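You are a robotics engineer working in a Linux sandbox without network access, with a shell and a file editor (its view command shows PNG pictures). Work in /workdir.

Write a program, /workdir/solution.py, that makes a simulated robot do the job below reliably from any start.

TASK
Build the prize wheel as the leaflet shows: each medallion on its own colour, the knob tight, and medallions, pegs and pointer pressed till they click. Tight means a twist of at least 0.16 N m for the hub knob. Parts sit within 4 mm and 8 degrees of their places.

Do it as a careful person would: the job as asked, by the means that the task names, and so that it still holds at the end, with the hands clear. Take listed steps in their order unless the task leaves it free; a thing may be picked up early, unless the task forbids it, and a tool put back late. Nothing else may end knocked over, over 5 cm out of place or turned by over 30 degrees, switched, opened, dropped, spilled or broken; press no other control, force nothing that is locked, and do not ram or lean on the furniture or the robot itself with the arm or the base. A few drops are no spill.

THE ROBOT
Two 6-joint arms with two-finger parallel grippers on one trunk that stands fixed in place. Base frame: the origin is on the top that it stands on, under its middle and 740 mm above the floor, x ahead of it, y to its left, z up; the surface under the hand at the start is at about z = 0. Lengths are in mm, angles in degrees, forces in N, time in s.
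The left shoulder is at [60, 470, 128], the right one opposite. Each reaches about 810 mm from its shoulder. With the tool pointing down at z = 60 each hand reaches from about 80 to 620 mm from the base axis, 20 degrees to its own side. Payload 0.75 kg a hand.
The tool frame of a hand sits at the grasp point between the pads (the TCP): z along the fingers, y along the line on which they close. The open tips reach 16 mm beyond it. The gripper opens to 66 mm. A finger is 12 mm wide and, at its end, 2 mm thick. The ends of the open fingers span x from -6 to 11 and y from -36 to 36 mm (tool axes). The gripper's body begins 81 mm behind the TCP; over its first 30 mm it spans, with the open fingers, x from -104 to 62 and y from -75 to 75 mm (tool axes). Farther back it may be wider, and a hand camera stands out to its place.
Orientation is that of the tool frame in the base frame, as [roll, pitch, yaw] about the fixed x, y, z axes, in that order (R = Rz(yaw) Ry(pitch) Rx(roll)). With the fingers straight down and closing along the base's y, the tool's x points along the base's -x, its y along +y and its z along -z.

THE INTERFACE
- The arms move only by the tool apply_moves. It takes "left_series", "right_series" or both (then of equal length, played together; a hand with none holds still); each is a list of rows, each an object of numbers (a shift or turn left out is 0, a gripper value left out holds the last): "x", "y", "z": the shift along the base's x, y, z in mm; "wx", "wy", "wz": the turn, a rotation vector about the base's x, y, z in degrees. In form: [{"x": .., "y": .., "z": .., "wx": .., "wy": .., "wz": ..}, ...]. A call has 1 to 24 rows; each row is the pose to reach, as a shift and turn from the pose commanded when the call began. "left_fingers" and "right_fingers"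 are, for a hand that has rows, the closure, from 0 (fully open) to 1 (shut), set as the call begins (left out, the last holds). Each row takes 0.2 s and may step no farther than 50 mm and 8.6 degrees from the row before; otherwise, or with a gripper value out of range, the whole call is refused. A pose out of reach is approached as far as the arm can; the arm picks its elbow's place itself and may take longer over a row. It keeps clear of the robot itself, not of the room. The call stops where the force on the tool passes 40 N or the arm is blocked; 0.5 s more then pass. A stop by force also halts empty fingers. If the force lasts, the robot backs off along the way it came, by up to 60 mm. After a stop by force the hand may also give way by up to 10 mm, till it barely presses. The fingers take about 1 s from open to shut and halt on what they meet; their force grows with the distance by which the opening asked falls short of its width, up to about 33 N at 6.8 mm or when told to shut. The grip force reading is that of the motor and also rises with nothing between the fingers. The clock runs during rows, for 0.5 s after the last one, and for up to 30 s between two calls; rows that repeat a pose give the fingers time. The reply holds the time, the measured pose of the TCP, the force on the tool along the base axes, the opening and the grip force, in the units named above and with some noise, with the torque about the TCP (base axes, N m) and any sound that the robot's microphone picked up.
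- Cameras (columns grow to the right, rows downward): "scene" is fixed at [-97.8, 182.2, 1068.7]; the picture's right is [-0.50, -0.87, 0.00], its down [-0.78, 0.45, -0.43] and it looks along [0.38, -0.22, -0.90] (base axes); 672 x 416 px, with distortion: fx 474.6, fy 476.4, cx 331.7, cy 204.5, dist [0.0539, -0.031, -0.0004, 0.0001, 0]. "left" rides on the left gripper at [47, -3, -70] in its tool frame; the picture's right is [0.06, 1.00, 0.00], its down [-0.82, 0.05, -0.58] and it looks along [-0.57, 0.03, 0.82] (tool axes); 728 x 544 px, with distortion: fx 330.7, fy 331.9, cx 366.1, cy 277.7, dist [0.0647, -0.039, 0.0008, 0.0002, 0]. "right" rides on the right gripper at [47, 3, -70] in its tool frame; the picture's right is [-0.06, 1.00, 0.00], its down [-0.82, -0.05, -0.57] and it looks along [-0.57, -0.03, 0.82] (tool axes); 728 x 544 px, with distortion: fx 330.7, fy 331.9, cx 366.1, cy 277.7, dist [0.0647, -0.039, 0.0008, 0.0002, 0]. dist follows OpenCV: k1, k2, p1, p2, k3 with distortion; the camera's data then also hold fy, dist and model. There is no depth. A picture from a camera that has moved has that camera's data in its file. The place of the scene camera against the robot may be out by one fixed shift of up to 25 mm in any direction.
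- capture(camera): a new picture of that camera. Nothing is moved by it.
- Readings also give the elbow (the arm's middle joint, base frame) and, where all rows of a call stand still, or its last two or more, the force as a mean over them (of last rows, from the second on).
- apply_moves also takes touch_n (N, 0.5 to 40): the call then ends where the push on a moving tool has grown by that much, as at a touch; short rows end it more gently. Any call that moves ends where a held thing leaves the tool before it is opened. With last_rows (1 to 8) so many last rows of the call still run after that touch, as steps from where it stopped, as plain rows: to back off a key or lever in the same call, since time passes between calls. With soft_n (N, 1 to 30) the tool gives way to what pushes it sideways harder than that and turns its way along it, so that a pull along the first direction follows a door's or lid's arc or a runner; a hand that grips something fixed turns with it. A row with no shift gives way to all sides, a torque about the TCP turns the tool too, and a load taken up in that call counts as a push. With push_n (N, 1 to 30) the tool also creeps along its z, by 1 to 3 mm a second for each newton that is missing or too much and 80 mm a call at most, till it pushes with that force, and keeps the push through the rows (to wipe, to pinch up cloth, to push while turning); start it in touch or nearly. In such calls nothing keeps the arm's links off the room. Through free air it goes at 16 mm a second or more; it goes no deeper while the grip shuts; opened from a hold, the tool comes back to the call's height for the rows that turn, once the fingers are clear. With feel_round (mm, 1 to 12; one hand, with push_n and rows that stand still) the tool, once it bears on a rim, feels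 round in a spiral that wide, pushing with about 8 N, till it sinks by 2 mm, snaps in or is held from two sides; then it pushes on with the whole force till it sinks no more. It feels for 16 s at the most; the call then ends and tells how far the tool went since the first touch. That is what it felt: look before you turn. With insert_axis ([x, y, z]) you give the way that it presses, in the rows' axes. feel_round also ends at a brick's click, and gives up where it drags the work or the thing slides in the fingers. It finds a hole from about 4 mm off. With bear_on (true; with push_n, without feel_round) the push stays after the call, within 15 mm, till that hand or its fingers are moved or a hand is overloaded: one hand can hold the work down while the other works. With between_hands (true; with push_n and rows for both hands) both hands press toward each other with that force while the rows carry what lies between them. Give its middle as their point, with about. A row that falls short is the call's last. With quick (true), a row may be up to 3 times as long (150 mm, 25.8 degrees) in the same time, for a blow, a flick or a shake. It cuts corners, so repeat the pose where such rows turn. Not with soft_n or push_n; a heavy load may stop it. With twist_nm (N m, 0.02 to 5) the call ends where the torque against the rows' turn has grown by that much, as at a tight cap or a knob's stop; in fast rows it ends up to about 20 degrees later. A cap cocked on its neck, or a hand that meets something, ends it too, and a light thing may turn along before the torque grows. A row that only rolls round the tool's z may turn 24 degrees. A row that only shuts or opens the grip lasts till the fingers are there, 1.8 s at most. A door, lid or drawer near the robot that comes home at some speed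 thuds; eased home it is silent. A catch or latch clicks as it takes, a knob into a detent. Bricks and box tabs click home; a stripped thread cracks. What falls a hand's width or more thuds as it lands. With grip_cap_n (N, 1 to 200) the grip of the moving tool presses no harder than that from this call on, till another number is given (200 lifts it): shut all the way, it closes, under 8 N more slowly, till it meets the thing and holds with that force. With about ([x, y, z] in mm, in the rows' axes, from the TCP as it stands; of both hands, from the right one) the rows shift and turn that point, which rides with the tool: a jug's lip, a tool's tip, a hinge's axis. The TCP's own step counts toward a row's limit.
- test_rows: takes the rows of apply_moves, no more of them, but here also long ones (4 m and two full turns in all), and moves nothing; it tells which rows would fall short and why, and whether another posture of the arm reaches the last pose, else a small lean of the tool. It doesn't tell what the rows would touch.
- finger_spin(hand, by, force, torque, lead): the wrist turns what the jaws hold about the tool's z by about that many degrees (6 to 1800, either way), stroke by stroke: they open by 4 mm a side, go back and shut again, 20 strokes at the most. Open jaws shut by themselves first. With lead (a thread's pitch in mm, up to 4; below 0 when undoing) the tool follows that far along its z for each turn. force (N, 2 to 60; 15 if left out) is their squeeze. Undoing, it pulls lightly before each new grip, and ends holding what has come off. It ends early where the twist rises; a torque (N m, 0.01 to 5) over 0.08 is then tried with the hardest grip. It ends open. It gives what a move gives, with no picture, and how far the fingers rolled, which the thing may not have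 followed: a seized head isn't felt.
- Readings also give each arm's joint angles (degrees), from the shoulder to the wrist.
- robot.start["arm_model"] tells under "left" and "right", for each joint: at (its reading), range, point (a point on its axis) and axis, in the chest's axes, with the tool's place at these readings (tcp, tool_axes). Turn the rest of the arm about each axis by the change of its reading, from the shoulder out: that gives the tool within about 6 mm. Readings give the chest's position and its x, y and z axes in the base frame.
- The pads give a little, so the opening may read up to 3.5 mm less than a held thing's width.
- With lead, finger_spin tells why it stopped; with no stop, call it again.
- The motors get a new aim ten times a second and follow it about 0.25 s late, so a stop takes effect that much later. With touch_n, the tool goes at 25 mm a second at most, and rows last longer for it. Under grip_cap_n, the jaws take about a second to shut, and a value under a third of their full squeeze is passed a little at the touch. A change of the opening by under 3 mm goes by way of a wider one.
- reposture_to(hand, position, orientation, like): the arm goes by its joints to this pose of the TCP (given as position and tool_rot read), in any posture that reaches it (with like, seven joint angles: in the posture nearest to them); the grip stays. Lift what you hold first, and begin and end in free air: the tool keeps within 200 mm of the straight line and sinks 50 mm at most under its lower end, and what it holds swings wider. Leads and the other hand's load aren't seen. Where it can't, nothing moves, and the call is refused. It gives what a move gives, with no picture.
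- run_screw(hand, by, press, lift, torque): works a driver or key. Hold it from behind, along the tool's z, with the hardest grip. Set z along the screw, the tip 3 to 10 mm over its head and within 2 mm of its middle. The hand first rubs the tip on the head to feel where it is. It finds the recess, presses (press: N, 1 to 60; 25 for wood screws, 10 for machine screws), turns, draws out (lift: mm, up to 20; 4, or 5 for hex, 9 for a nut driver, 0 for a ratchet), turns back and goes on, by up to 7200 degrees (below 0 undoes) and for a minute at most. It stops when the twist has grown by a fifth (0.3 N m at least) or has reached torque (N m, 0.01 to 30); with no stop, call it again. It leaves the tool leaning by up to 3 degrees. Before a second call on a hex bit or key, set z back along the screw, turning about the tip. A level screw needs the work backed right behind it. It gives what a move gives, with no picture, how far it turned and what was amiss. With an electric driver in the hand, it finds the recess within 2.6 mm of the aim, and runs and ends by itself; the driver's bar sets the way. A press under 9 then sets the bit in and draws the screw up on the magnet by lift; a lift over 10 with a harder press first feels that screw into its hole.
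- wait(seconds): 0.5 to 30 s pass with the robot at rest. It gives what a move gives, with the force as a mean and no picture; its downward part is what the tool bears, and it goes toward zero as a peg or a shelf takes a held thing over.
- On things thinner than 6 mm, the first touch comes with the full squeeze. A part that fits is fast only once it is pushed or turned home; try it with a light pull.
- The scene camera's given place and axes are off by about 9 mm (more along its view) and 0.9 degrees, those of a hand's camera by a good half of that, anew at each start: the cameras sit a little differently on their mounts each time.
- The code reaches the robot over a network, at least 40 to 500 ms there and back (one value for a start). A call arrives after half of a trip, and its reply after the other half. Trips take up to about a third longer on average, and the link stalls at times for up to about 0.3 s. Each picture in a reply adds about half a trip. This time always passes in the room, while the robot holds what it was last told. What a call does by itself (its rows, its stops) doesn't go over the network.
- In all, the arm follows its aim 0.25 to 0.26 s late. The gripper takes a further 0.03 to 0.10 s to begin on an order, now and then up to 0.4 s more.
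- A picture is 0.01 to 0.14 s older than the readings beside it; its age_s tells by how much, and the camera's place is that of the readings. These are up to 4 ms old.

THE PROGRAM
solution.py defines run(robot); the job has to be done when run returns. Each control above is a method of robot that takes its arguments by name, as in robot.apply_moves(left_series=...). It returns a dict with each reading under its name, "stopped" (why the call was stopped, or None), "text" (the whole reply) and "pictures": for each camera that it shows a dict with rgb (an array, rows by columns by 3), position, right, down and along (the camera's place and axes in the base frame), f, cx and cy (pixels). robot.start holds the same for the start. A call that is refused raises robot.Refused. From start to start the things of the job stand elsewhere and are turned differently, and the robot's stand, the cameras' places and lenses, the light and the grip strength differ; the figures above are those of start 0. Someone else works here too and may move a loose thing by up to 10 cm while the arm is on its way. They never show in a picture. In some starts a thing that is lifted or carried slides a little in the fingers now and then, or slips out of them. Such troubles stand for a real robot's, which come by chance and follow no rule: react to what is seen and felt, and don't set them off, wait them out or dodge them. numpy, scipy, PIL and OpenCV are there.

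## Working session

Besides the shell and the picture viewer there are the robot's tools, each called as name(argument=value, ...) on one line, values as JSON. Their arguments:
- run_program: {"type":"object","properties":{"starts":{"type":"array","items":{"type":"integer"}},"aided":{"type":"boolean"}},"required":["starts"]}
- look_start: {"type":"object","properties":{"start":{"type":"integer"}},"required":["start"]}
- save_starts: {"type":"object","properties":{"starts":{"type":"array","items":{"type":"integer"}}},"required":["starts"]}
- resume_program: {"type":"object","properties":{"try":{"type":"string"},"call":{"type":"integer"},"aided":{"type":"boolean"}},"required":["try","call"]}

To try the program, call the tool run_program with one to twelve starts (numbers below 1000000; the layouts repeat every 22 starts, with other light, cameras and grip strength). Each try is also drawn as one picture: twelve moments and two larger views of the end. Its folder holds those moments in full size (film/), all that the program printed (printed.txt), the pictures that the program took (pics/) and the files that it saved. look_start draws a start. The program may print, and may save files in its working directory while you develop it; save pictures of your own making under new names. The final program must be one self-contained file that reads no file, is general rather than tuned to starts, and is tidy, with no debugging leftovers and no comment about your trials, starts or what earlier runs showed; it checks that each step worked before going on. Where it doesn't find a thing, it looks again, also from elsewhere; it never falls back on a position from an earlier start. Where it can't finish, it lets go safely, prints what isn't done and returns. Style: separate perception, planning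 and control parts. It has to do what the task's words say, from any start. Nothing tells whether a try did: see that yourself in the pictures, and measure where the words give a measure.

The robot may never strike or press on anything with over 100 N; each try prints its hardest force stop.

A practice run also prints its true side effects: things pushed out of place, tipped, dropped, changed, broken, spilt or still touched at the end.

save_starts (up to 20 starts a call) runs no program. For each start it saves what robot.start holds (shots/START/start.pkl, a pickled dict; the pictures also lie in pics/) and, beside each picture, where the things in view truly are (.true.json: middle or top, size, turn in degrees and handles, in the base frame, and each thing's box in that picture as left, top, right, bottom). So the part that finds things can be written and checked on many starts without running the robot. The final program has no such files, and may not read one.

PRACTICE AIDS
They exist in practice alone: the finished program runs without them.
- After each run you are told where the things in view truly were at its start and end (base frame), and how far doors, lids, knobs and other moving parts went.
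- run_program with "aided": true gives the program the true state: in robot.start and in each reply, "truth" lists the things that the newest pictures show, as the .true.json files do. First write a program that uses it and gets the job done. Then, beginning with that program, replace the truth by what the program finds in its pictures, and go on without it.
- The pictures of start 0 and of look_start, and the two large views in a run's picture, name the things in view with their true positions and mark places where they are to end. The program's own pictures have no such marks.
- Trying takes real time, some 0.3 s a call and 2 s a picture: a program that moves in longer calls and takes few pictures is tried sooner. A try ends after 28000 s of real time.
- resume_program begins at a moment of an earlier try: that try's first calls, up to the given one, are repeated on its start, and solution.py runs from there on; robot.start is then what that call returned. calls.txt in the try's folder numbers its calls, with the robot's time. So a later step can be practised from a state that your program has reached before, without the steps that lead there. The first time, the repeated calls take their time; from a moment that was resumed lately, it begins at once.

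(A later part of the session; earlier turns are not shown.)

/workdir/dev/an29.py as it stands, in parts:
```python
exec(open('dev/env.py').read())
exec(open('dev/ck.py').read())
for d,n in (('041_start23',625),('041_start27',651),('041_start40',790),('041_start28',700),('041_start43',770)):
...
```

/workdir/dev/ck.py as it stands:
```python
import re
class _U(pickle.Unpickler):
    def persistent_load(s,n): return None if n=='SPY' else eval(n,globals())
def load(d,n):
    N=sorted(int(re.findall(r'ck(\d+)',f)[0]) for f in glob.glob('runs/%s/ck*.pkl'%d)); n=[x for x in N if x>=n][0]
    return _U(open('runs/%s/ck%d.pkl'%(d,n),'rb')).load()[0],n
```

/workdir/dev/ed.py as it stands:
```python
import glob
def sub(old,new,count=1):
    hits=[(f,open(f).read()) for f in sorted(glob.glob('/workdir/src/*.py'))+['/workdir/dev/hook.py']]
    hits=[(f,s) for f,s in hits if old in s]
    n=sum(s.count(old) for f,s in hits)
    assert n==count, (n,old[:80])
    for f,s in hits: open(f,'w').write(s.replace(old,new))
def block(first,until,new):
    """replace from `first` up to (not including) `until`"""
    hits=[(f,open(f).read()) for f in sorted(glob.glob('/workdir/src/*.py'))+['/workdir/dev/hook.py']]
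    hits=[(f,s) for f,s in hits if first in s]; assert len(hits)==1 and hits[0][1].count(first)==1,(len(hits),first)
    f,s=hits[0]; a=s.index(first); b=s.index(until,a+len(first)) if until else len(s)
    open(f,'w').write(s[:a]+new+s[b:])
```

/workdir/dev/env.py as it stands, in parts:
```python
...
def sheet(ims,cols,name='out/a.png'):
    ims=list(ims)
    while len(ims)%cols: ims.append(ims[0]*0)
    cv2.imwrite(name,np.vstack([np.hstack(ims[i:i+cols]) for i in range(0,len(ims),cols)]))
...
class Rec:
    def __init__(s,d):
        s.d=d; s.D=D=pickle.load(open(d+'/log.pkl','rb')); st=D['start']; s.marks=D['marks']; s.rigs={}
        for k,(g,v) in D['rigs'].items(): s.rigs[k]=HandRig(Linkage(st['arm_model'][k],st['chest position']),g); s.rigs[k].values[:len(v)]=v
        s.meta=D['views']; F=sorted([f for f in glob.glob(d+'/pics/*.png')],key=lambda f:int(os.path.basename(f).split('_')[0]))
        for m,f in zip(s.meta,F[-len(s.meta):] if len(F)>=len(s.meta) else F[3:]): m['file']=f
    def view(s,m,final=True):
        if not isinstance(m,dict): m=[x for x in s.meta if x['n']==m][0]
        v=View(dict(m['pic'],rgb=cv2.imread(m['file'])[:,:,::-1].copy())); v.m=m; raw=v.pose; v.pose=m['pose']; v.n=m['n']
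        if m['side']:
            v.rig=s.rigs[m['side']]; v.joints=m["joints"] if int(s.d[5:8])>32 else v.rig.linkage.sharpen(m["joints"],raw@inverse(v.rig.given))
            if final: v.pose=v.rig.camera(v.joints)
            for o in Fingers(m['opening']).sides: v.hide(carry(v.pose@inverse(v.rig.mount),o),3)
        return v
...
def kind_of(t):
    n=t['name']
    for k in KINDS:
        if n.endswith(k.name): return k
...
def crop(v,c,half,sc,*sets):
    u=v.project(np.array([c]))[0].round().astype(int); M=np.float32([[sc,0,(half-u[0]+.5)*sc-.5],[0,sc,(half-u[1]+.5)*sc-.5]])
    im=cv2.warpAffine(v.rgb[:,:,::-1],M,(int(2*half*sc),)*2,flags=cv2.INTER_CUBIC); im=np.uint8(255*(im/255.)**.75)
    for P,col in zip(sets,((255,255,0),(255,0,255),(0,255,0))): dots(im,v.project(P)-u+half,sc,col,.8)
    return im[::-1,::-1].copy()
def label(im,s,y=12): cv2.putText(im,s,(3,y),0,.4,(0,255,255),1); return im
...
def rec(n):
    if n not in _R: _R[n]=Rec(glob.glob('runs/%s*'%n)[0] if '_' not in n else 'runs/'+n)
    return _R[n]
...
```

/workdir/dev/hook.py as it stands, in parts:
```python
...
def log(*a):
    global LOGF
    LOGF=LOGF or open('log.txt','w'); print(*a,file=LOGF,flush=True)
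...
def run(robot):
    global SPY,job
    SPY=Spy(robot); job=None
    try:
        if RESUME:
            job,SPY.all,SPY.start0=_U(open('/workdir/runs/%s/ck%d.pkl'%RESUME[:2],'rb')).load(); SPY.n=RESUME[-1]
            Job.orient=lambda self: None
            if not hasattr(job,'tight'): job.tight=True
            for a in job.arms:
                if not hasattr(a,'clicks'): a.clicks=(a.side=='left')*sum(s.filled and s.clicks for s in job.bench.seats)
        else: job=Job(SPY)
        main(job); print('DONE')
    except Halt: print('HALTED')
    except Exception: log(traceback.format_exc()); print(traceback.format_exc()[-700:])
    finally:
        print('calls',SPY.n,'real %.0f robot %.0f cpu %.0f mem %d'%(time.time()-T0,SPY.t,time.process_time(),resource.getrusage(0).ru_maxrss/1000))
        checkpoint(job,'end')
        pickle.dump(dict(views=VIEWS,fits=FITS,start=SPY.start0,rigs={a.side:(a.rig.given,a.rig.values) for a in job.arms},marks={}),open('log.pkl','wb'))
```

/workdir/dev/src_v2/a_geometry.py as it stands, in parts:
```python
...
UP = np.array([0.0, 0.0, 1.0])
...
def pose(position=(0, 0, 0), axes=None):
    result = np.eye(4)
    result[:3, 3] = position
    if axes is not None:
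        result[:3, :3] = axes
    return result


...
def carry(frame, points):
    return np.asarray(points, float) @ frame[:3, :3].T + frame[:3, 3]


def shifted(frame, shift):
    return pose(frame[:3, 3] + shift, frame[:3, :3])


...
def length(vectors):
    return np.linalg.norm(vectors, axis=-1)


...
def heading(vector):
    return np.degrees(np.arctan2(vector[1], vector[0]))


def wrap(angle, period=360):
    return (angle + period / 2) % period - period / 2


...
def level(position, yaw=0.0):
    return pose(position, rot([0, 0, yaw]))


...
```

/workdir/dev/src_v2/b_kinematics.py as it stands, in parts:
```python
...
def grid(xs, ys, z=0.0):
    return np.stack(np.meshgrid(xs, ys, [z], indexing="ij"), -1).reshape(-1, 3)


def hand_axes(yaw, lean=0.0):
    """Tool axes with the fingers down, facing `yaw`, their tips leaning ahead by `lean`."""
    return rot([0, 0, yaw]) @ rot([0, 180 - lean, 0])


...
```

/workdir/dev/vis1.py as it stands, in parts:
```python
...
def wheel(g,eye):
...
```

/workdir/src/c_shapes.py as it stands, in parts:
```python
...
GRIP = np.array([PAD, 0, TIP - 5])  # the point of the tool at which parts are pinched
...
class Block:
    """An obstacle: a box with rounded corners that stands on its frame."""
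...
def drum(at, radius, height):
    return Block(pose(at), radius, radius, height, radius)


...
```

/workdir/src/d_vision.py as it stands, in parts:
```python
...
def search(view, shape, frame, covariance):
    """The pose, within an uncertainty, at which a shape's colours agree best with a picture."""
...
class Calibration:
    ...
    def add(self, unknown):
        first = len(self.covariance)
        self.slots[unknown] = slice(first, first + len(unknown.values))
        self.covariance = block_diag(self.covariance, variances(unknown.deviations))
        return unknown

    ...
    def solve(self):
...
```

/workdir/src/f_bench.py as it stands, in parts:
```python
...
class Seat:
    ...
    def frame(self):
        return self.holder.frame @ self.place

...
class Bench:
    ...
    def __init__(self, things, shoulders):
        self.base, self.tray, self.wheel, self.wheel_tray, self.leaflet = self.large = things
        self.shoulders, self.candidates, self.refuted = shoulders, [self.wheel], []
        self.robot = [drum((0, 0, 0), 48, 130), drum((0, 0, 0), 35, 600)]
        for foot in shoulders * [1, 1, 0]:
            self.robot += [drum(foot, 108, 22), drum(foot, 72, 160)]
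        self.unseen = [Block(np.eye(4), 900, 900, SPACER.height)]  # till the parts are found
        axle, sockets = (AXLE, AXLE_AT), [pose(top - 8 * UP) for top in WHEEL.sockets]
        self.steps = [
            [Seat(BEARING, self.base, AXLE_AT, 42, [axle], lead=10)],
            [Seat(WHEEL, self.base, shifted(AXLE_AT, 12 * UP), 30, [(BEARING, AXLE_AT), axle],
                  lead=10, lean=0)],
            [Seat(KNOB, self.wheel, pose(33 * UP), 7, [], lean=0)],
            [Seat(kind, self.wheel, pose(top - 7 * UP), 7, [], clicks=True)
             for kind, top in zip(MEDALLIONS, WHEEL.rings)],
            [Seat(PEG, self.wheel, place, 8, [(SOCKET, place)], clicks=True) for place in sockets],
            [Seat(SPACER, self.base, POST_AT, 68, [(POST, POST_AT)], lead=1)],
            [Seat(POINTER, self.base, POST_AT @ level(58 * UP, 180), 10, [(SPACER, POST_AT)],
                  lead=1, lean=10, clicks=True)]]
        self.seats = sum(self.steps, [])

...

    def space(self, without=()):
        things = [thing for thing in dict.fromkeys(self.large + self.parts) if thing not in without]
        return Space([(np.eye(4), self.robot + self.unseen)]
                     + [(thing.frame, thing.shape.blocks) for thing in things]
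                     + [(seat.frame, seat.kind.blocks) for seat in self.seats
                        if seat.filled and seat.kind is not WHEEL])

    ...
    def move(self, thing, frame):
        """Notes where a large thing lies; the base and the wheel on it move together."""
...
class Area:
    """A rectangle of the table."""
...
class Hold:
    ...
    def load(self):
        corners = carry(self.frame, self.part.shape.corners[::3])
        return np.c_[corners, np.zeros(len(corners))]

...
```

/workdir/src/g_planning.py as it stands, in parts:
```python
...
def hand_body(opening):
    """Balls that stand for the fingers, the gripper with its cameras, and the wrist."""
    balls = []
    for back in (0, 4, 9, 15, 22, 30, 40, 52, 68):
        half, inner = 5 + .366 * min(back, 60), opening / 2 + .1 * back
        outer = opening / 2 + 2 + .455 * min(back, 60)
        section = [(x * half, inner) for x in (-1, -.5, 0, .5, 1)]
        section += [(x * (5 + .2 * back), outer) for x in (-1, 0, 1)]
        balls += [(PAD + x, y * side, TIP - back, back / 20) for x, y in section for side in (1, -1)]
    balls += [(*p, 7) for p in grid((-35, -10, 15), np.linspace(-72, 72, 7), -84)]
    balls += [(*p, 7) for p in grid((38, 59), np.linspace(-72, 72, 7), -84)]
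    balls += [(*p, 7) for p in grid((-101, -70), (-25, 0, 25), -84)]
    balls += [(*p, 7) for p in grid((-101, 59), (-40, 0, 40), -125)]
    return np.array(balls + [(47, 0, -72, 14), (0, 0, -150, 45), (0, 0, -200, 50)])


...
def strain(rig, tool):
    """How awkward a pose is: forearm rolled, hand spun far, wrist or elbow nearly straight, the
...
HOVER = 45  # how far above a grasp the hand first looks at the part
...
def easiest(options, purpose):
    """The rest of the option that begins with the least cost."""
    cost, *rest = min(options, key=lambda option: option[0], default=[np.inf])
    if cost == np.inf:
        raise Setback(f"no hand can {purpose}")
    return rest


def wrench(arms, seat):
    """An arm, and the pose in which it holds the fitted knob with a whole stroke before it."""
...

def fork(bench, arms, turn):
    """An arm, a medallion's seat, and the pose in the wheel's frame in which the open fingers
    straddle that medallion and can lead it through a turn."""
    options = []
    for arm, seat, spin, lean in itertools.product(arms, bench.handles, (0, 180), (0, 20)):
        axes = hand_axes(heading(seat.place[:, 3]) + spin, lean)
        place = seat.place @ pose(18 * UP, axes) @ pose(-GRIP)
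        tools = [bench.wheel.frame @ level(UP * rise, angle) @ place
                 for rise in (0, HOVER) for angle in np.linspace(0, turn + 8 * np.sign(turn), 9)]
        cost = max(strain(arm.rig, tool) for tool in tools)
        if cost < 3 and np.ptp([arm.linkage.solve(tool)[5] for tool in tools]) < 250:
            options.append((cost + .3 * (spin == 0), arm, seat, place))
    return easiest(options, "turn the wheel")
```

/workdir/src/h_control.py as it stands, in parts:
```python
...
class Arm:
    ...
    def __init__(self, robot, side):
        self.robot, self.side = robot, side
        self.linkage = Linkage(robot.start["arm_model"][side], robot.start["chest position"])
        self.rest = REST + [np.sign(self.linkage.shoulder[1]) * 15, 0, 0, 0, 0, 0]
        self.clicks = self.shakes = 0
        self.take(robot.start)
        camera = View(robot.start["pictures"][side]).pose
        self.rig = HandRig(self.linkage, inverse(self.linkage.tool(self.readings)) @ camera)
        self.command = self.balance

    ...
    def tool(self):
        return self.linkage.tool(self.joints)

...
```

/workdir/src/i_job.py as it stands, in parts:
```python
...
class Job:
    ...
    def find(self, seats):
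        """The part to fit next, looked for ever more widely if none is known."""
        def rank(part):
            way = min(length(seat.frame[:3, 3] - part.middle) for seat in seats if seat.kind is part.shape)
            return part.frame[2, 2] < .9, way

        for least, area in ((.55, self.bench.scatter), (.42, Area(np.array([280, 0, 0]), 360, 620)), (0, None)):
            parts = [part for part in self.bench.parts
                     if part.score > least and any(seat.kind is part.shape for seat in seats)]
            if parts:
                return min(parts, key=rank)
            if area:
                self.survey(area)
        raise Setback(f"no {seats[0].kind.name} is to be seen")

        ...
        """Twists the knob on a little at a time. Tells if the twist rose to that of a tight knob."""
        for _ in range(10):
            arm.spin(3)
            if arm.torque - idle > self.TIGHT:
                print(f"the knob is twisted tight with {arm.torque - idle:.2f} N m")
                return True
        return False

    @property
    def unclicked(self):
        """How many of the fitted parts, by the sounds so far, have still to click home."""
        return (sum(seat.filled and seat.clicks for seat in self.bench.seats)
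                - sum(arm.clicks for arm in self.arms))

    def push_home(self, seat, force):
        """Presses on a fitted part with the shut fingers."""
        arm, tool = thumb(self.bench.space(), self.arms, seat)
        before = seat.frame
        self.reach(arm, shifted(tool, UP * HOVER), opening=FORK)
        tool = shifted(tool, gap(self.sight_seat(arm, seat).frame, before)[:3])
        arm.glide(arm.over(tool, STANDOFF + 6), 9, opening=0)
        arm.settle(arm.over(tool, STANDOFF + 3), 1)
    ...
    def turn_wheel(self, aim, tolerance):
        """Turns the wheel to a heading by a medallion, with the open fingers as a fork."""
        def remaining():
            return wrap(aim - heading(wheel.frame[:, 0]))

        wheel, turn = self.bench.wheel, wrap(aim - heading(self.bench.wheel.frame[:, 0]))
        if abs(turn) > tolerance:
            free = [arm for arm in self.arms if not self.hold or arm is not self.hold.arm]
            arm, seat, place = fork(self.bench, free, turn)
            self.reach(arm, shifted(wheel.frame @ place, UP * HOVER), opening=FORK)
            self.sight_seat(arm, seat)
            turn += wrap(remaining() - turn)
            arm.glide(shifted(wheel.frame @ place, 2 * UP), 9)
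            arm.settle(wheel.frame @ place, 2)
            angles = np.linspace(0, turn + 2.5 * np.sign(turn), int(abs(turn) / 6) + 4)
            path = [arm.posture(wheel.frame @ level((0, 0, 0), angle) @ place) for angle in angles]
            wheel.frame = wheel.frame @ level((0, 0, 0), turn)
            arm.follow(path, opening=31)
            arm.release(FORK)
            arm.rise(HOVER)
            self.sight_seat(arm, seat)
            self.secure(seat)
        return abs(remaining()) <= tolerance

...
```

run_program(starts=[24,25,26], aided=true)

```text
start 24: the program ran to its end; ended at 24 s after 11 calls; force stops 0; side effects: none; picture: runs/044_start24/film.png
truly, at the start (base frame, mm): wheel base middle [266.0, -21.0, 45.0], turned -90.0 degrees; nylon bearing middle [344.0, -530.0, 6.0], turned -73.0 degrees; prize wheel middle [261.0, 300.0, 20.0], turned -95.0 degrees; long spacer middle [116.0, -252.0, 29.0], turned -9.0 degrees; red medallion middle [233.0, -313.0, 15.0], turned 5.0 degrees; yellow medallion middle [67.0, -190.0, 11.0], turned -25.0 degrees; green medallion middle [417.0, -236.0, 11.0], turned 171.0 degrees; blue medallion middle [414.0, -50.0, 11.0], turned -163.0 degrees; white medallion middle [306.0, -305.0, 15.0], turned -5.0 degrees; hub knob middle [412.0, -183.0, 9.0], turned -72.0 degrees; black medallion middle [343.0, -223.0, 15.0], turned 38.0 degrees; brass peg middle [125.0, -125.0, 15.0], turned 129.0 degrees; brass peg middle [408.0, -302.0, 15.0], turned 82.0 degrees; brass peg middle [309.0, -346.0, 19.0], turned -171.0 degrees; brass peg middle [232.0, -376.0, 19.0], turned 102.0 degrees; brass peg middle [204.0, -233.0, 19.0], turned -141.0 degrees
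truly, at the end (base frame, mm): wheel base middle [266.0, -21.0, 45.0], turned -90.0 degrees; nylon bearing middle [344.0, -530.0, 6.0], turned -73.0 degrees; prize wheel middle [261.0, 300.0, 20.0], turned -95.0 degrees; long spacer middle [116.0, -252.0, 29.0], turned -9.0 degrees; red medallion middle [233.0, -313.0, 15.0], turned 5.0 degrees; yellow medallion middle [67.0, -190.0, 11.0], turned -25.0 degrees; green medallion middle [417.0, -236.0, 11.0], turned 171.0 degrees; blue medallion middle [414.0, -50.0, 11.0], turned -163.0 degrees; white medallion middle [306.0, -305.0, 15.0], turned -5.0 degrees; hub knob middle [412.0, -183.0, 9.0], turned -72.0 degrees; black medallion middle [343.0, -223.0, 15.0], turned 38.0 degrees; brass peg middle [125.0, -125.0, 15.0], turned 129.0 degrees; brass peg middle [408.0, -302.0, 15.0], turned 82.0 degrees; brass peg middle [309.0, -346.0, 19.0], turned -171.0 degrees; brass peg middle [232.0, -376.0, 19.0], turned 102.0 degrees; brass peg middle [204.0, -233.0, 19.0], turned -141.0 degrees
DONE
calls 11 real 18 robot 17 cpu 1 mem 99

start 25: the program ran to its end; ended at 23 s after 11 calls; force stops 0; side effects: none; picture: runs/044_start25/film.png
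truly, at the start (base frame, mm): wheel base middle [308.0, 90.0, 45.0], turned -90.0 degrees; nylon bearing middle [104.0, -197.0, 6.0], turned -117.0 degrees; prize wheel middle [356.0, 351.0, 20.0], turned -75.0 degrees; long spacer middle [120.0, -289.0, 29.0], turned 77.0 degrees; red medallion middle [183.0, -385.0, 11.0], turned -129.0 degrees; yellow medallion middle [466.0, -330.0, 11.0], turned 96.0 degrees; green medallion middle [454.0, -392.0, 11.0], turned -32.0 degrees; blue medallion middle [246.0, -252.0, 15.0], turned -169.0 degrees; white medallion middle [456.0, -14.0, 11.0], turned 53.0 degrees; hub knob middle [404.0, -278.0, 13.0], turned -123.0 degrees; black medallion middle [455.0, -181.0, 11.0], turned -79.0 degrees; brass peg middle [322.0, -231.0, 19.0], turned -89.0 degrees; brass peg middle [419.0, -196.0, 19.0], turned 101.0 degrees; brass peg middle [466.0, -65.0, 15.0], turned 64.0 degrees; brass peg middle [458.0, -234.0, 15.0], turned -94.0 degrees; brass peg middle [371.0, -381.0, 15.0], turned -147.0 degrees
truly, at the end (base frame, mm): wheel base middle [308.0, 90.0, 45.0], turned -90.0 degrees; nylon bearing middle [104.0, -197.0, 6.0], turned -117.0 degrees; prize wheel middle [356.0, 351.0, 20.0], turned -75.0 degrees; long spacer middle [120.0, -289.0, 29.0], turned 77.0 degrees; red medallion middle [183.0, -385.0, 11.0], turned -129.0 degrees; yellow medallion middle [466.0, -330.0, 11.0], turned 96.0 degrees; green medallion middle [454.0, -392.0, 11.0], turned -32.0 degrees; blue medallion middle [246.0, -252.0, 15.0], turned -169.0 degrees; white medallion middle [456.0, -14.0, 11.0], turned 53.0 degrees; hub knob middle [404.0, -278.0, 13.0], turned -123.0 degrees; black medallion middle [455.0, -181.0, 11.0], turned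 -79.0 degrees; brass peg middle [322.0, -231.0, 19.0], turned -89.0 degrees; brass peg middle [419.0, -196.0, 19.0], turned 101.0 degrees; brass peg middle [466.0, -65.0, 15.0], turned 64.0 degrees; brass peg middle [458.0, -234.0, 15.0], turned -94.0 degrees; brass peg middle [371.0, -381.0, 15.0], turned -147.0 degrees
DONE
calls 11 real 17 robot 17 cpu 1 mem 98

start 26: the program ran to its end; ended at 23 s after 11 calls; force stops 0; side effects: none; picture: runs/044_start26/film.png
truly, at the start (base frame, mm): wheel base middle [358.0, 40.0, 45.0], turned -90.0 degrees; nylon bearing middle [363.0, -352.0, 10.0], turned -90.0 degrees; prize wheel middle [375.0, 344.0, 20.0], turned -98.0 degrees; long spacer middle [499.0, -54.0, 29.0], turned 54.0 degrees; red medallion middle [524.0, -303.0, 11.0], turned 142.0 degrees; yellow medallion middle [132.0, -207.0, 11.0], turned -17.0 degrees; green medallion middle [192.0, -277.0, 11.0], turned -15.0 degrees; blue medallion middle [394.0, -143.0, 15.0], turned 75.0 degrees; white medallion middle [417.0, -272.0, 15.0], turned -133.0 degrees; hub knob middle [425.0, -508.0, 9.0], turned -30.0 degrees; black medallion middle [505.0, -185.0, 11.0], turned 34.0 degrees; brass peg middle [326.0, -126.0, 19.0], turned -79.0 degrees; brass peg middle [166.0, -160.0, 15.0], turned -86.0 degrees; brass peg middle [523.0, -253.0, 15.0], turned -77.0 degrees; brass peg middle [335.0, -164.0, 19.0], turned 126.0 degrees; brass peg middle [307.0, -356.0, 19.0], turned 59.0 degrees
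truly, at the end (base frame, mm): wheel base middle [358.0, 40.0, 45.0], turned -90.0 degrees; nylon bearing middle [363.0, -352.0, 10.0], turned -90.0 degrees; prize wheel middle [375.0, 344.0, 20.0], turned -98.0 degrees; long spacer middle [499.0, -54.0, 29.0], turned 54.0 degrees; red medallion middle [524.0, -303.0, 11.0], turned 142.0 degrees; yellow medallion middle [132.0, -207.0, 11.0], turned -17.0 degrees; green medallion middle [192.0, -277.0, 11.0], turned -15.0 degrees; blue medallion middle [394.0, -143.0, 15.0], turned 75.0 degrees; white medallion middle [417.0, -272.0, 15.0], turned -133.0 degrees; hub knob middle [425.0, -508.0, 9.0], turned -30.0 degrees; black medallion middle [505.0, -185.0, 11.0], turned 34.0 degrees; brass peg middle [326.0, -126.0, 19.0], turned -79.0 degrees; brass peg middle [166.0, -160.0, 15.0], turned -86.0 degrees; brass peg middle [523.0, -253.0, 15.0], turned -77.0 degrees; brass peg middle [335.0, -164.0, 19.0], turned 126.0 degrees; brass peg middle [307.0, -356.0, 19.0], turned 59.0 degrees
DONE
calls 11 real 16 robot 16 cpu 1 mem 99
```

```bash
cd /workdir && cat > dev/an40.py <<'E'
exec(open('dev/env.py').read())
ims=[]
for d in ['044_start24','044_start25','044_start26']:
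    R=rec(d)
    for m in R.meta:
        v=R.view(m); print(d,m['n'],v.eye,v.pose[:3,2])
        ims.append(label(cv2.resize(v.rgb[::-1,::-1,::-1],None,fx=.6,fy=.6,interpolation=cv2.INTER_AREA),'%s %d'%(d,m['n'])))
sheet(ims,4)
E
python3 dev/an40.py
```

```text
044_start24 4 [ 170.04 -221.47  342.96] [ 0.45  0.89 -0.03]
044_start24 6 [ 506.   -228.83  237.33] [ 0.99  0.13 -0.01]
044_start24 9 [173.79 220.68 340.53] [ 0.45 -0.89 -0.04]
044_start24 11 [235.72 495.13 348.09] [0.98 0.21 0.05]
044_start25 4 [ 173.72 -218.6   335.87] [ 0.45  0.89 -0.05]
044_start25 6 [ 511.6  -238.83  226.02] [ 0.99  0.11 -0.04]
044_start25 9 [170.53 219.24 341.01] [ 0.45 -0.89 -0.05]
044_start25 11 [234.81 499.36 350.67] [0.98 0.21 0.05]
044_start26 4 [ 174.59 -221.16  341.77] [ 0.45  0.89 -0.03]
044_start26 6 [ 510.67 -239.19  225.76] [ 0.99  0.12 -0.04]
044_start26 9 [174.17 221.46 341.61] [ 0.45 -0.89 -0.04]
044_start26 11 [236.51 498.33 349.09] [0.98 0.21 0.05]
```

View /workdir/out/a.png

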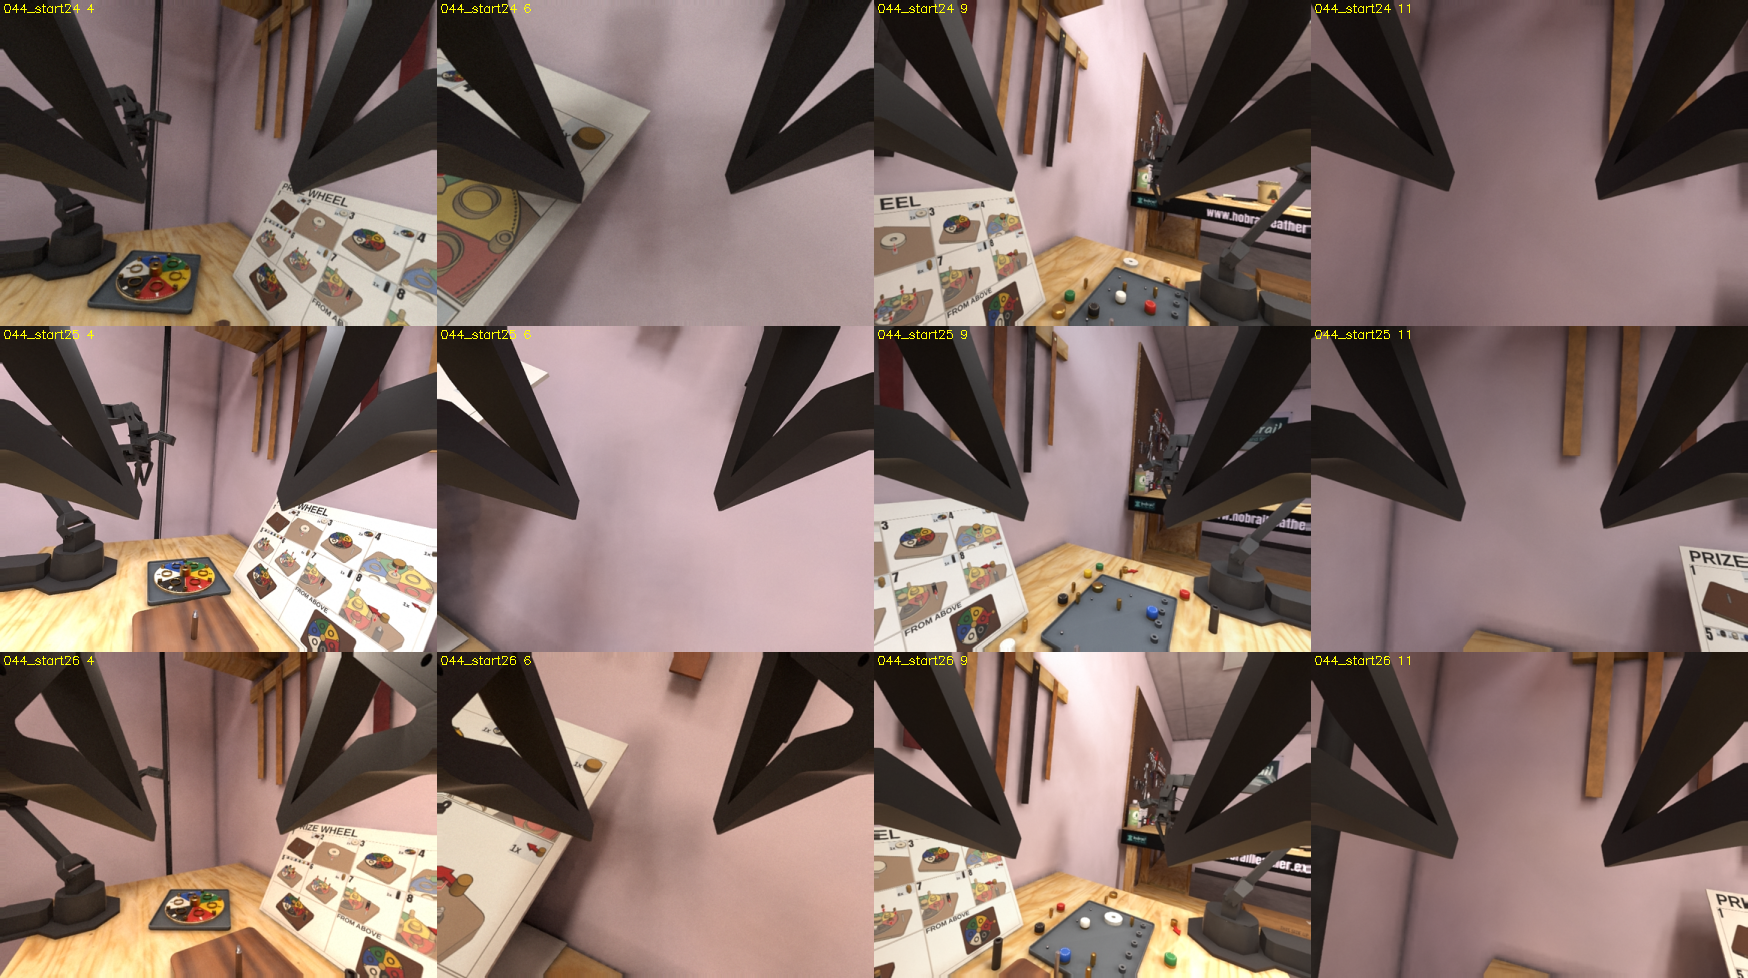

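```bash
cd /workdir && cat > dev/an40.py <<'E'
exec(open('dev/env.py').read())
ims=[]
for d in ['044_start24','044_start25']:
    R=rec(d); v=R.view(4); rig=R.rigs['left']; tool=rig.linkage.tool(np.array([-25,-40,112,0,98,0.]))
    B=hand_body(66)[:,:3]
    G=np.array([[x,0,z] for x in range(-200,101,50) for z in range(-250,1,50)])
    ims.append(crop(v,carry(tool,[-30,0,-100]),90,4,carry(tool,B),carry(tool,G)))
sheet(ims,2)
for s in range(22):
    T=json.load(open('shots/%d/pics/000_scene.true.json'%s))['things']
    print(s,[ (t['name'][:6],t['centre'][:2]) for t in T if t['name'] in('wheel base','prize wheel') or 'leaf' in t['name']], np.array([t['centre'] for t in T if kind_of(t)]).max(0)[:2],np.array([t['centre'] for t in T if kind_of(t)]).min(0)[:2])
E
python3 dev/an40.py
```

```text
0 [('wheel ', [358.0, 40.0]), ('prize ', [373.0, 316.0])] [516. 141.] [ 152. -472.]
1 [('wheel ', [308.0, 90.0]), ('prize ', [309.0, 386.0])] [474.   2.] [ 103. -435.]
2 [('wheel ', [266.0, -21.0]), ('prize ', [261.0, 300.0])] [417. -50.] [  67. -530.]
3 [('wheel ', [308.0, 90.0]), ('prize ', [356.0, 351.0])] [466. -14.] [ 104. -392.]
4 [('wheel ', [358.0, 40.0]), ('prize ', [375.0, 344.0])] [525. -54.] [ 132. -508.]
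5 [('wheel ', [308.0, 90.0]), ('prize ', [324.0, 401.0])] [482. -96.] [ 134. -412.]
6 [('wheel ', [368.0, 43.0]), ('prize ', [353.0, 342.0])] [ 521. -140.] [ 140. -467.]
7 [('wheel ', [358.0, 40.0]), ('prize ', [408.0, 336.0])] [529. -56.] [ 175. -441.]
8 [('wheel ', [358.0, 90.0]), ('prize ', [365.0, 389.0])] [526. 100.] [ 131. -407.]
9 [('wheel ', [358.0, 40.0]), ('prize ', [402.0, 326.0])] [525. -37.] [ 135. -465.]
10 [('wheel ', [358.0, 40.0]), ('prize ', [376.0, 340.0])] [533. -15.] [ 191. -473.]
11 [('wheel ', [310.0, 89.0]), ('prize ', [308.0, 407.0])] [479.  82.] [  70. -393.]
12 [('wheel ', [358.0, 40.0]), ('prize ', [370.0, 302.0])] [524.  42.] [ 134. -456.]
13 [('wheel ', [258.0, 90.0]), ('prize ', [255.0, 389.0])] [417. 150.] [  31. -431.]
14 [('wheel ', [358.0, 40.0]), ('prize ', [354.0, 347.0])] [ 517. -100.] [ 149. -490.]
15 [('wheel ', [308.0, 90.0]), ('prize ', [346.0, 390.0])] [482. -55.] [  75. -431.]
16 [('wheel ', [308.0, 88.0]), ('prize ', [308.0, 388.0])] [465. -36.] [  77. -429.]
17 [('wheel ', [358.0, 40.0]), ('prize ', [394.0, 309.0])] [516. -55.] [ 179. -494.]
18 [('wheel ', [308.0, 90.0]), ('prize ', [331.0, 365.0])] [480.  -1.] [ 129. -406.]
19 [('wheel ', [371.0, 99.0]), ('prize ', [365.0, 381.0])] [511.   5.] [ 129. -429.]
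20 [('wheel ', [358.0, 90.0]), ('prize ', [379.0, 399.0])] [573.  82.] [ 147. -426.]
21 [('wheel ', [213.0, 81.0]), ('prize ', [240.0, 354.0])] [371. -35.] [ -25. -405.]
```

View /workdir/out/a.png

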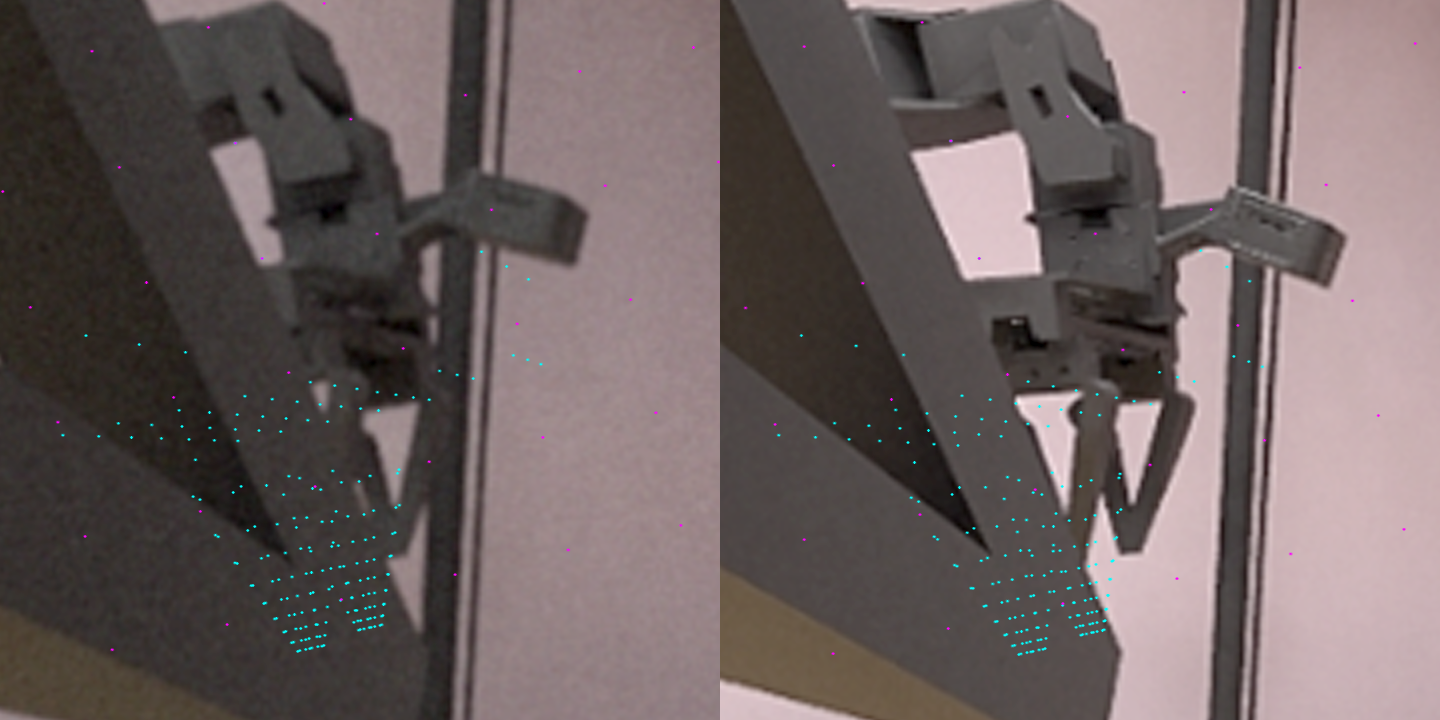

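```bash
cd /workdir && cat > dev/an41.py <<'E'
exec(open('dev/env.py').read())
seen=set()
for d in sorted(glob.glob('runs/0*')):
    try: D=pickle.load(open(d+'/log.pkl','rb'))
    except Exception as e: continue
    s=int(d.split('start')[1]); T0=json.load(open('shots/%d/pics/000_scene.true.json'%(s%22)))['things']
    for name in ('wheel base',):
        c0=[t for t in T0 if t['name']==name][0]
        for m in D['views']:
            t=[t for t in m['truth'] or [] if t['name']==name]
            if t and length(np.subtract(t[0]['centre'],c0['centre']))>15:
                k=(s,)+tuple(np.round(np.array(t[0]['centre'])/8))
                if k not in seen: print(d,m['n'],c0['centre'],t[0]['centre'],np.subtract(t[0]['centre'],c0['centre']),t[0]['yaw']); seen.add(k)
                c0=t[0]
exec(open('dev/ck.py').read())
job,n=load('042_start37',300); b=job.bench; print([s.kind.name for s in b.due]); print(job.arms[0].linkage.low,job.arms[0].linkage.high)
for x in range(380,470,15):
    row=[]
    for y in range(-60,70,20):
        b.move(b.wheel,level((x,y,0),0)); b.move(b.base,level((x,y-20,0),-90))
        try: a,t=wrench(job.arms,b.steps[2][0]); row.append('%.1f'%strain(a.rig,shifted(t,25*UP)))
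        except Setback: row.append(' - ')
    print(x,row)
E
python3 dev/an41.py
```

```text
Traceback (most recent call last):
  File "/workdir/dev/an41.py", line 9, in <module>
    for m in D['views']:
             ~^^^^^^^^^
KeyError: 'views'
```

```bash
cd /workdir && sed -i "s/for m in D\['views'\]/for m in D.get('views',[])/" dev/an41.py && python3 dev/an41.py
```

```text
runs/029_start0 191 [358.0, 40.0, 45.0] [347.0, 12.0, 45.0] [-11. -28.   0.] -88.0
runs/029_start21 225 [213.0, 81.0, 45.0] [184.0, -13.0, 45.0] [-29. -94.   0.] -85.0
runs/032_start21 21 [213.0, 81.0, 45.0] [239.0, 97.0, 45.0] [26. 16.  0.] -90.0
runs/035_start0 12 [358.0, 40.0, 45.0] [282.0, 26.0, 45.0] [-76. -14.   0.] -93.0
runs/035_start0 412 [282.0, 26.0, 45.0] [285.0, 41.0, 45.0] [ 3. 15.  0.] -93.0
runs/035_start10 12 [358.0, 40.0, 45.0] [309.0, 71.0, 45.0] [-49.  31.   0.] -95.0
runs/035_start10 344 [309.0, 71.0, 45.0] [284.0, 322.0, 45.0] [-25. 251.   0.] -90.0
runs/040_start1 451 [308.0, 90.0, 45.0] [301.0, 106.0, 45.0] [-7. 16.  0.] -89.0
runs/042_start37 37 [308.0, 90.0, 45.0] [238.0, 142.0, 45.0] [-70.  52.   0.] -90.0
['knob']
[-175. -104.    2. -175. -105. -175.] [175.  70. 178. 175. 126. 175.]
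380 ['0.2', '0.2', '0.2', '0.3', '0.2', '0.2', '0.2']
395 ['0.2', '0.2', '0.2', ' - ', '0.2', '0.2', '0.2']
410 ['0.2', '0.2', '0.4', ' - ', '0.4', '0.2', '0.2']
425 ['0.2', '0.2', ' - ', ' - ', ' - ', '0.3', '0.2']
440 ['0.2', ' - ', ' - ', ' - ', ' - ', ' - ', '0.2']
455 ['0.4', ' - ', ' - ', ' - ', ' - ', ' - ', '0.4']
```

```bash
cd /workdir && python3 - <<'E'
exec(open('dev/ed.py').read())
sub("np.sign(self.linkage.shoulder[1]) * 15","np.sign(self.linkage.shoulder[1]) * 5")
sub('''        self.robot = [drum((0, 0, 0), 48, 130), drum((0, 0, 0), 35, 600)]
        for foot in shoulders * [1, 1, 0]:
            self.robot += [drum(foot, 108, 22), drum(foot, 72, 160)]
''','''        self.fixtures = [drum((0, 0, 0), 48, 130), drum((0, 0, 0), 35, 600)]
        for foot in shoulders * [1, 1, 0]:
            self.fixtures += [drum(foot, 108, 22), drum(foot, 72, 160)]
        wall, lamp = self.leaflet.frame[0, 3] + 175, shoulders[0, 1] + 140  # behind and left of the table
        self.fixtures += [Block(pose([wall + 200, 0, 0]), 200, 900, 900),
                          Block(pose([0, lamp + 200, 0]), 900, 200, 900)]
''')
sub("self.robot + self.unseen","self.fixtures + self.unseen")
sub("grid((-101, -70), (-25, 0, 25), -84)","grid((-108, -72), (-25, 0, 25), -84)")
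sub("grid((-101, 59), (-40, 0, 40), -125)","grid((-108, 59), (-40, 0, 40), -125)")
block('def fork(bench, arms, turn):',None,'''def fork(bench, arms, turn):
    """An arm, a medallion's seat, the pose in the wheel's frame in which the open fingers
    straddle that medallion, and the share of a turn through which they can lead it."""
    options = []
    for arm, seat, spin, lean, share in itertools.product(arms, bench.handles, (0, 180), (0, 20),
                                                          (1, .6, .3)):
        axes = hand_axes(heading(seat.place[:, 3]) + spin, lean)
        place = seat.place @ pose(18 * UP, axes) @ pose(-GRIP)
        tools = [bench.wheel.frame @ level(UP * rise, angle) @ place for rise in (0, HOVER)
                 for angle in np.sign(turn) * np.linspace(-4, share * abs(turn) + 8, 9)]
        cost = max(strain(arm.rig, tool) for tool in tools)
        if cost < 3 and np.ptp([arm.linkage.solve(tool)[5] for tool in tools]) < 250:
            options.append((cost + .3 * (spin == 0) + 1 / share, arm, seat, place, share))
    return easiest(options, "turn the wheel")
''')
sub('''            arm, seat, place = fork(self.bench, free, turn)''','''            arm, seat, place, share = fork(self.bench, free, turn)''')
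sub('''            turn += wrap(remaining() - turn)
''','''            turn = share * (turn + wrap(remaining() - turn))
''')
sub("Area(np.array([280, 0, 0]), 360, 620)","self.bench.table")
sub('''    def space(self, without=()):''','''    @property
    def table(self):
        """The area before the leaflet that the hands can search."""
        return Area(self.leaflet.frame[:3, 3] * [1, 0, 0] - [240, 0, 0], 340, 570)

    def space(self, without=()):''')
sub("if not hasattr(job,'tight'): job.tight=True","if not hasattr(job.bench,'fixtures'): job.bench.fixtures=job.bench.robot\n            if not hasattr(job,'tight'): job.tight=True")
E
cat > dev/an42.py <<'E'
exec(open('dev/env.py').read())
exec(open('dev/ck.py').read())
job,n=load('042_start37',518); b=job.bench; b.fixtures=b.robot; print([s.kind.name for s in b.handles])
rng=np.random.default_rng(0); import collections; C=collections.Counter(); t=time.time()
for i in range(400):
    x,y=rng.uniform(170,390),rng.uniform(-30,190); yaw=rng.uniform(-180,180); turn=rng.uniform(-180,180)
    b.move(b.wheel,level((x,y,0),yaw))
    for arms in (job.arms,job.arms[:1]):
        try: r=fork(b,arms,turn); C[len(arms),r[3]]+=1
        except Setback: C[len(arms),0]+=1; len(arms)==2 and print(x,y,yaw,turn)
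print(C,time.time()-t)
E
python3 dev/an42.py
```

```text
['yellow medallion']
Counter({(2, 1): 389, (1, 1): 381, (1, 0.6): 13, (2, 0.6): 11, (1, 0): 5, (1, 0.3): 1}) 26.326727390289307
```

```bash
cd /workdir && python3 - <<'E'
import re,glob
for d in sorted(glob.glob('runs/03[3-9]*')+glob.glob('runs/04*')):
    try: L=open(d+'/log.txt').read().split('\n')
    except: continue
    for i,l in enumerate(L):
        if l.startswith('LEG') and ' knob ' in l:
            j=i+1; err=''
            while j<len(L) and not L[j].startswith(('LEG','SETB')) and "{'fingers': 1.0}" not in L[j]:
                if 'CLOSER' in L[j]: err=L[j].split('ERR')[-1]
                j+=1
            if j>=len(L)-6 or not "{'fingers': 1.0}" in L[j]: continue
            pos=[re.findall(r't [\d.]+ (\[[^]]*\])',x) for x in L[j-3:j+3]]; pos=[p[0] for p in pos if p]
            ops=[re.findall(r'op ([\d.]+)',x) for x in L[j:j+9]]; ops=[o[0] for o in ops if o]
            lost=any('left the tool' in x or 'not in the hand' in x for x in L[j:j+12])
            print(d[5:],l.split()[1],re.findall(r"\('(\w)\w+', (-?\d+)",l)[0],err,pos[-2],ops[:5],'LOST'*lost)
E
```

```text
035_start0 #320 ('r', '0')  [0.3 0.9 2.2] tilt 1/0 [152.5 -161.3 18.6] ['31.1', '31.1', '30.9', '30.9', '30.9'] 
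035_start1 #196 ('r', '0')  [7.0 -1.2 2.6] tilt 1/0 [467.2 -315.8 18.0] ['30.8', '30.8', '30.8', '30.8', '30.8'] 
035_start1 #216 ('l', '0')  [5.7 -0.3 1.3] tilt 1/0 [124.4 54.6 19.4] ['30.4', '30.4', '30.4', '30.4', '30.4'] 
035_start10 #323 ('r', '0')  [-6.4 -3.2 1.3] tilt 1/0 [325.4 -384.9 23.2] ['33.6', '33.6', '34.2', '17.7', '17.1'] 
035_start10 #1203 ('l', '0')  [91.3 398.0 14.1] tilt 0/5 [340.8 329.3 57.1] ['30.9', '30.9', '31.2', '0.0'] LOST
035_start2 #195 ('r', '0')  [1.8 -7.1 2.0] tilt 1/0 [409.5 -184.6 19.5] ['30.4', '30.4', '30.4', '0.0', '0.0'] LOST
035_start2 #282 ('r', '0')  [3.1 -6.2 2.4] tilt 0/0 [331.6 -92.1 41.4] ['31.4', '31.4', '31.4', '31.4', '31.4'] 
035_start21 #220 ('r', '0')  [2.8 4.7 1.0] tilt 1/0 [371.2 -215.7 18.6] ['31.5', '31.5', '31.5', '31.5', '31.5'] 
035_start21 #240 ('l', '0')  [-1.1 0.7 0.9] tilt 1/0 [136.9 -19.2 39.7] ['30.4', '30.4', '30.4', '30.4', '30.4'] 
035_start6 #191 ('r', '0')  [5.5 -0.4 2.0] tilt 1/0 [235.7 -467.6 17.6] ['31.4', '31.4', '31.4', '31.4', '31.4'] 
035_start6 #212 ('l', '0')  [-0.0 0.8 1.6] tilt 1/0 [230.1 -74.9 19.8] ['30.7', '30.7', '30.7', '0.0', '0.0'] LOST
035_start6 #261 ('r', '100')  [4.6 1.7 -0.3] tilt 97/90 [256.2 -61.4 26.7] ['31.4', '31.4', '31.4', '31.4', '31.4'] 
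035_start6 #314 ('l', '100')  [1.3 1.3 -0.4] tilt 97/90 [230.0 -74.2 25.7] ['30.7', '30.7', '30.7', '30.7', '30.7'] 
035_start6 #344 ('l', '50')  [-1.7 2.1 -1.7] tilt 92/90 [123.1 51.7 20.5] ['30.7', '30.7', '30.7', '30.7', '30.7'] 
035_start6 #365 ('l', '0')  [0.1 0.3 4.0] tilt 0/180 [123.3 42.8 20.4] ['31.4', '31.4', '31.4', '31.4', '31.4'] 
035_start6 #407 ('l', '0')  [0.3 1.7 3.4] tilt 1/180 [228.5 -76.2 18.2] ['30.8', '30.8', '19.0', '0.0', '0.0'] LOST
035_start6 #422 ('l', '0')  [0.1 2.1 3.7] tilt 1/180 [228.3 -75.3 18.3] ['30.5', '30.5', '18.9'] LOST
039_start1 #196 ('r', '0')  [7.4 -1.2 -0.0] tilt 0/0 [470.9 -314.8 16.5] ['30.8', '30.4', '30.8', '30.4', '30.4'] 
039_start1 #221 ('l', '0')  [5.4 0.6 -2.0] tilt 0/0 [124.4 48.6 17.2] ['30.4', '30.4', '30.4', '30.4', '30.4'] 
041_start22 #200 ('r', '0')  [-0.4 1.8 -1.3] tilt 0/0 [153.5 -157.8 16.0] ['31.2', '31.2', '31.2', '31.2', '31.2'] 
041_start22 #225 ('l', '0')  [0.0 2.4 -1.0] tilt 0/0 [127.9 55.1 17.6] ['31.5', '31.5', '31.5', '31.2', '31.2'] 
041_start23 #203 ('r', '0')  [7.5 -1.7 -0.1] tilt 0/0 [470.6 -314.7 17.0] ['30.6', '30.6', '30.4', '30.4', '30.4'] 
041_start23 #226 ('l', '0')  [5.0 -0.4 -2.9] tilt 0/0 [123.5 50.5 16.7] ['30.8', '30.6', '30.6', '30.6', '30.6'] 
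041_start27 #198 ('r', '0')  [2.6 2.3 -1.2] tilt 0/0 [393.8 -131.8 23.5] ['31.3', '31.3', '31.3', '31.3', '31.3'] 
041_start27 #220 ('l', '0')  [1.3 1.7 -1.5] tilt 0/0 [124.4 42.2 14.4] ['31.3', '31.3', '31.3', '31.3', '31.3'] 
041_start28 #205 ('r', '0')  [4.0 -0.9 -0.3] tilt 0/0 [238.4 -467.7 17.0] ['31.4', '31.4', '31.4', '31.4', '31.4'] 
041_start28 #230 ('l', '0')  [-1.0 -0.9 -1.8] tilt 0/0 [121.9 -45.7 15.7] ['31.4', '31.4', '31.4', '31.4', '31.4'] 
041_start31 #200 ('r', '-20')  [5.7 0.0 -0.1] tilt 0/0 [210.3 -464.1 17.2] ['30.4', '30.4', '30.4', '30.4', '30.4'] 
041_start31 #222 ('l', '0')  [1.1 1.6 -2.2] tilt 0/0 [125.9 -46.1 15.6] ['30.4', '30.4', '30.4', '30.4', '30.4'] 
041_start38 #198 ('r', '0')  [-5.1 0.5 -1.1] tilt 0/0 [322.5 -201.5 24.0] ['31.3', '31.3', '31.3', '31.3', '31.3'] 
041_start38 #221 ('l', '0')  [-7.6 0.7 0.8] tilt 0/0 [126.6 38.2 22.9] ['31.0', '31.0', '31.0', '31.0', '31.0'] 
041_start40 #198 ('r', '0')  [3.2 -3.3 0.1] tilt 0/0 [482.6 -240.7 15.8] ['30.9', '30.9', '30.9', '30.9', '30.9'] 
041_start40 #222 ('l', '0')  [6.1 -2.5 -1.3] tilt 0/0 [130.5 50.2 19.5] ['31.3', '31.3', '31.3', '31.3', '31.3'] 
041_start43 #200 ('r', '0')  [5.5 5.5 -1.8] tilt 0/0 [374.1 -213.6 17.8] ['31.4', '31.4', '31.4', '31.4', '31.4'] 
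041_start43 #221 ('l', '0')  [2.2 -0.0 -1.2] tilt 0/0 [139.6 -24.4 36.6] ['31.4', '31.4', '31.4', '31.4', '31.4'] 
042_start24 #135 ('r', '10')  [2.5 -9.4 -0.2] tilt 0/0 [412.1 -184.4 19.4] ['31.3', '31.3', '31.3', '31.3', '39.3'] 
042_start25 #136 ('r', '10')  [-1.6 -0.5 1.0] tilt 0/0 [405.6 -280.5 22.8] ['31.4', '31.4', '31.4', '31.4', '39.4'] 
042_start26 #130 ('r', '-10')  [-7.1 -2.9 -0.8] tilt 0/0 [429.4 -509.8 15.5] ['31.4', '31.4', '31.1', '31.1', '39.2'] 
042_start29 #131 ('r', '-10')  [4.6 4.1 1.0] tilt 0/0 [416.1 -435.9 19.0] ['31.2', '31.2', '31.2', '31.2', '39.2'] 
042_start37 #319 ('r', '10')  [-5.2 2.9 1.1] tilt 0/0 [69.1 -194.8 21.4] ['31.1', '31.1', '31.1', '31.1', '31.1'] 
042_start37 #340 ('l', '0')  [-7.0 -0.1 2.0] tilt 0/0 [130.8 -49.6 24.1] ['30.4', '30.4', '0.0', '0.0', '0.0'] LOST
042_start37 #357 ('l', '0')  [-7.5 -0.6 2.0] tilt 1/0 [130.3 -48.1 24.3] ['31.1', '31.1', '31.1', '0.0', '0.0'] LOST
042_start37 #397 ('l', '0')  [-7.8 -0.8 1.4] tilt 0/0 [155.2 -13.0 23.2] ['30.6', '30.6', '30.6', '30.6', '30.6'] 
042_start45 #199 ('r', '-10')  [7.4 -1.0 -0.4] tilt 0/0 [471.0 -313.8 17.7] ['30.6', '30.6', '30.6', '30.6', '30.6'] 
042_start45 #221 ('l', '0')  [5.2 0.1 -1.2] tilt 0/0 [126.7 55.0 18.1] ['31.3', '31.3', '31.3', '31.3', '31.3'] 
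042_start49 #196 ('r', '-10')  [1.5 2.8 -1.5] tilt 0/0 [395.2 -130.1 23.4] ['31.3', '31.3', '31.3', '31.3', '31.3'] 
042_start49 #218 ('l', '0')  [0.8 3.5 -1.6] tilt 0/0 [128.3 45.6 16.3] ['30.6', '30.6', '30.6', '30.6', '30.6'] 
042_start62 #198 ('r', '-10')  [2.8 -3.7 -1.2] tilt 0/0 [483.7 -240.3 15.9] ['31.1', '31.1', '31.1', '31.1', '31.1'] 
042_start62 #221 ('l', '0')  [6.9 -1.1 -0.8] tilt 0/0 [131.1 57.9 17.7] ['31.1', '31.1', '31.1', '31.1', '31.1'] 
```

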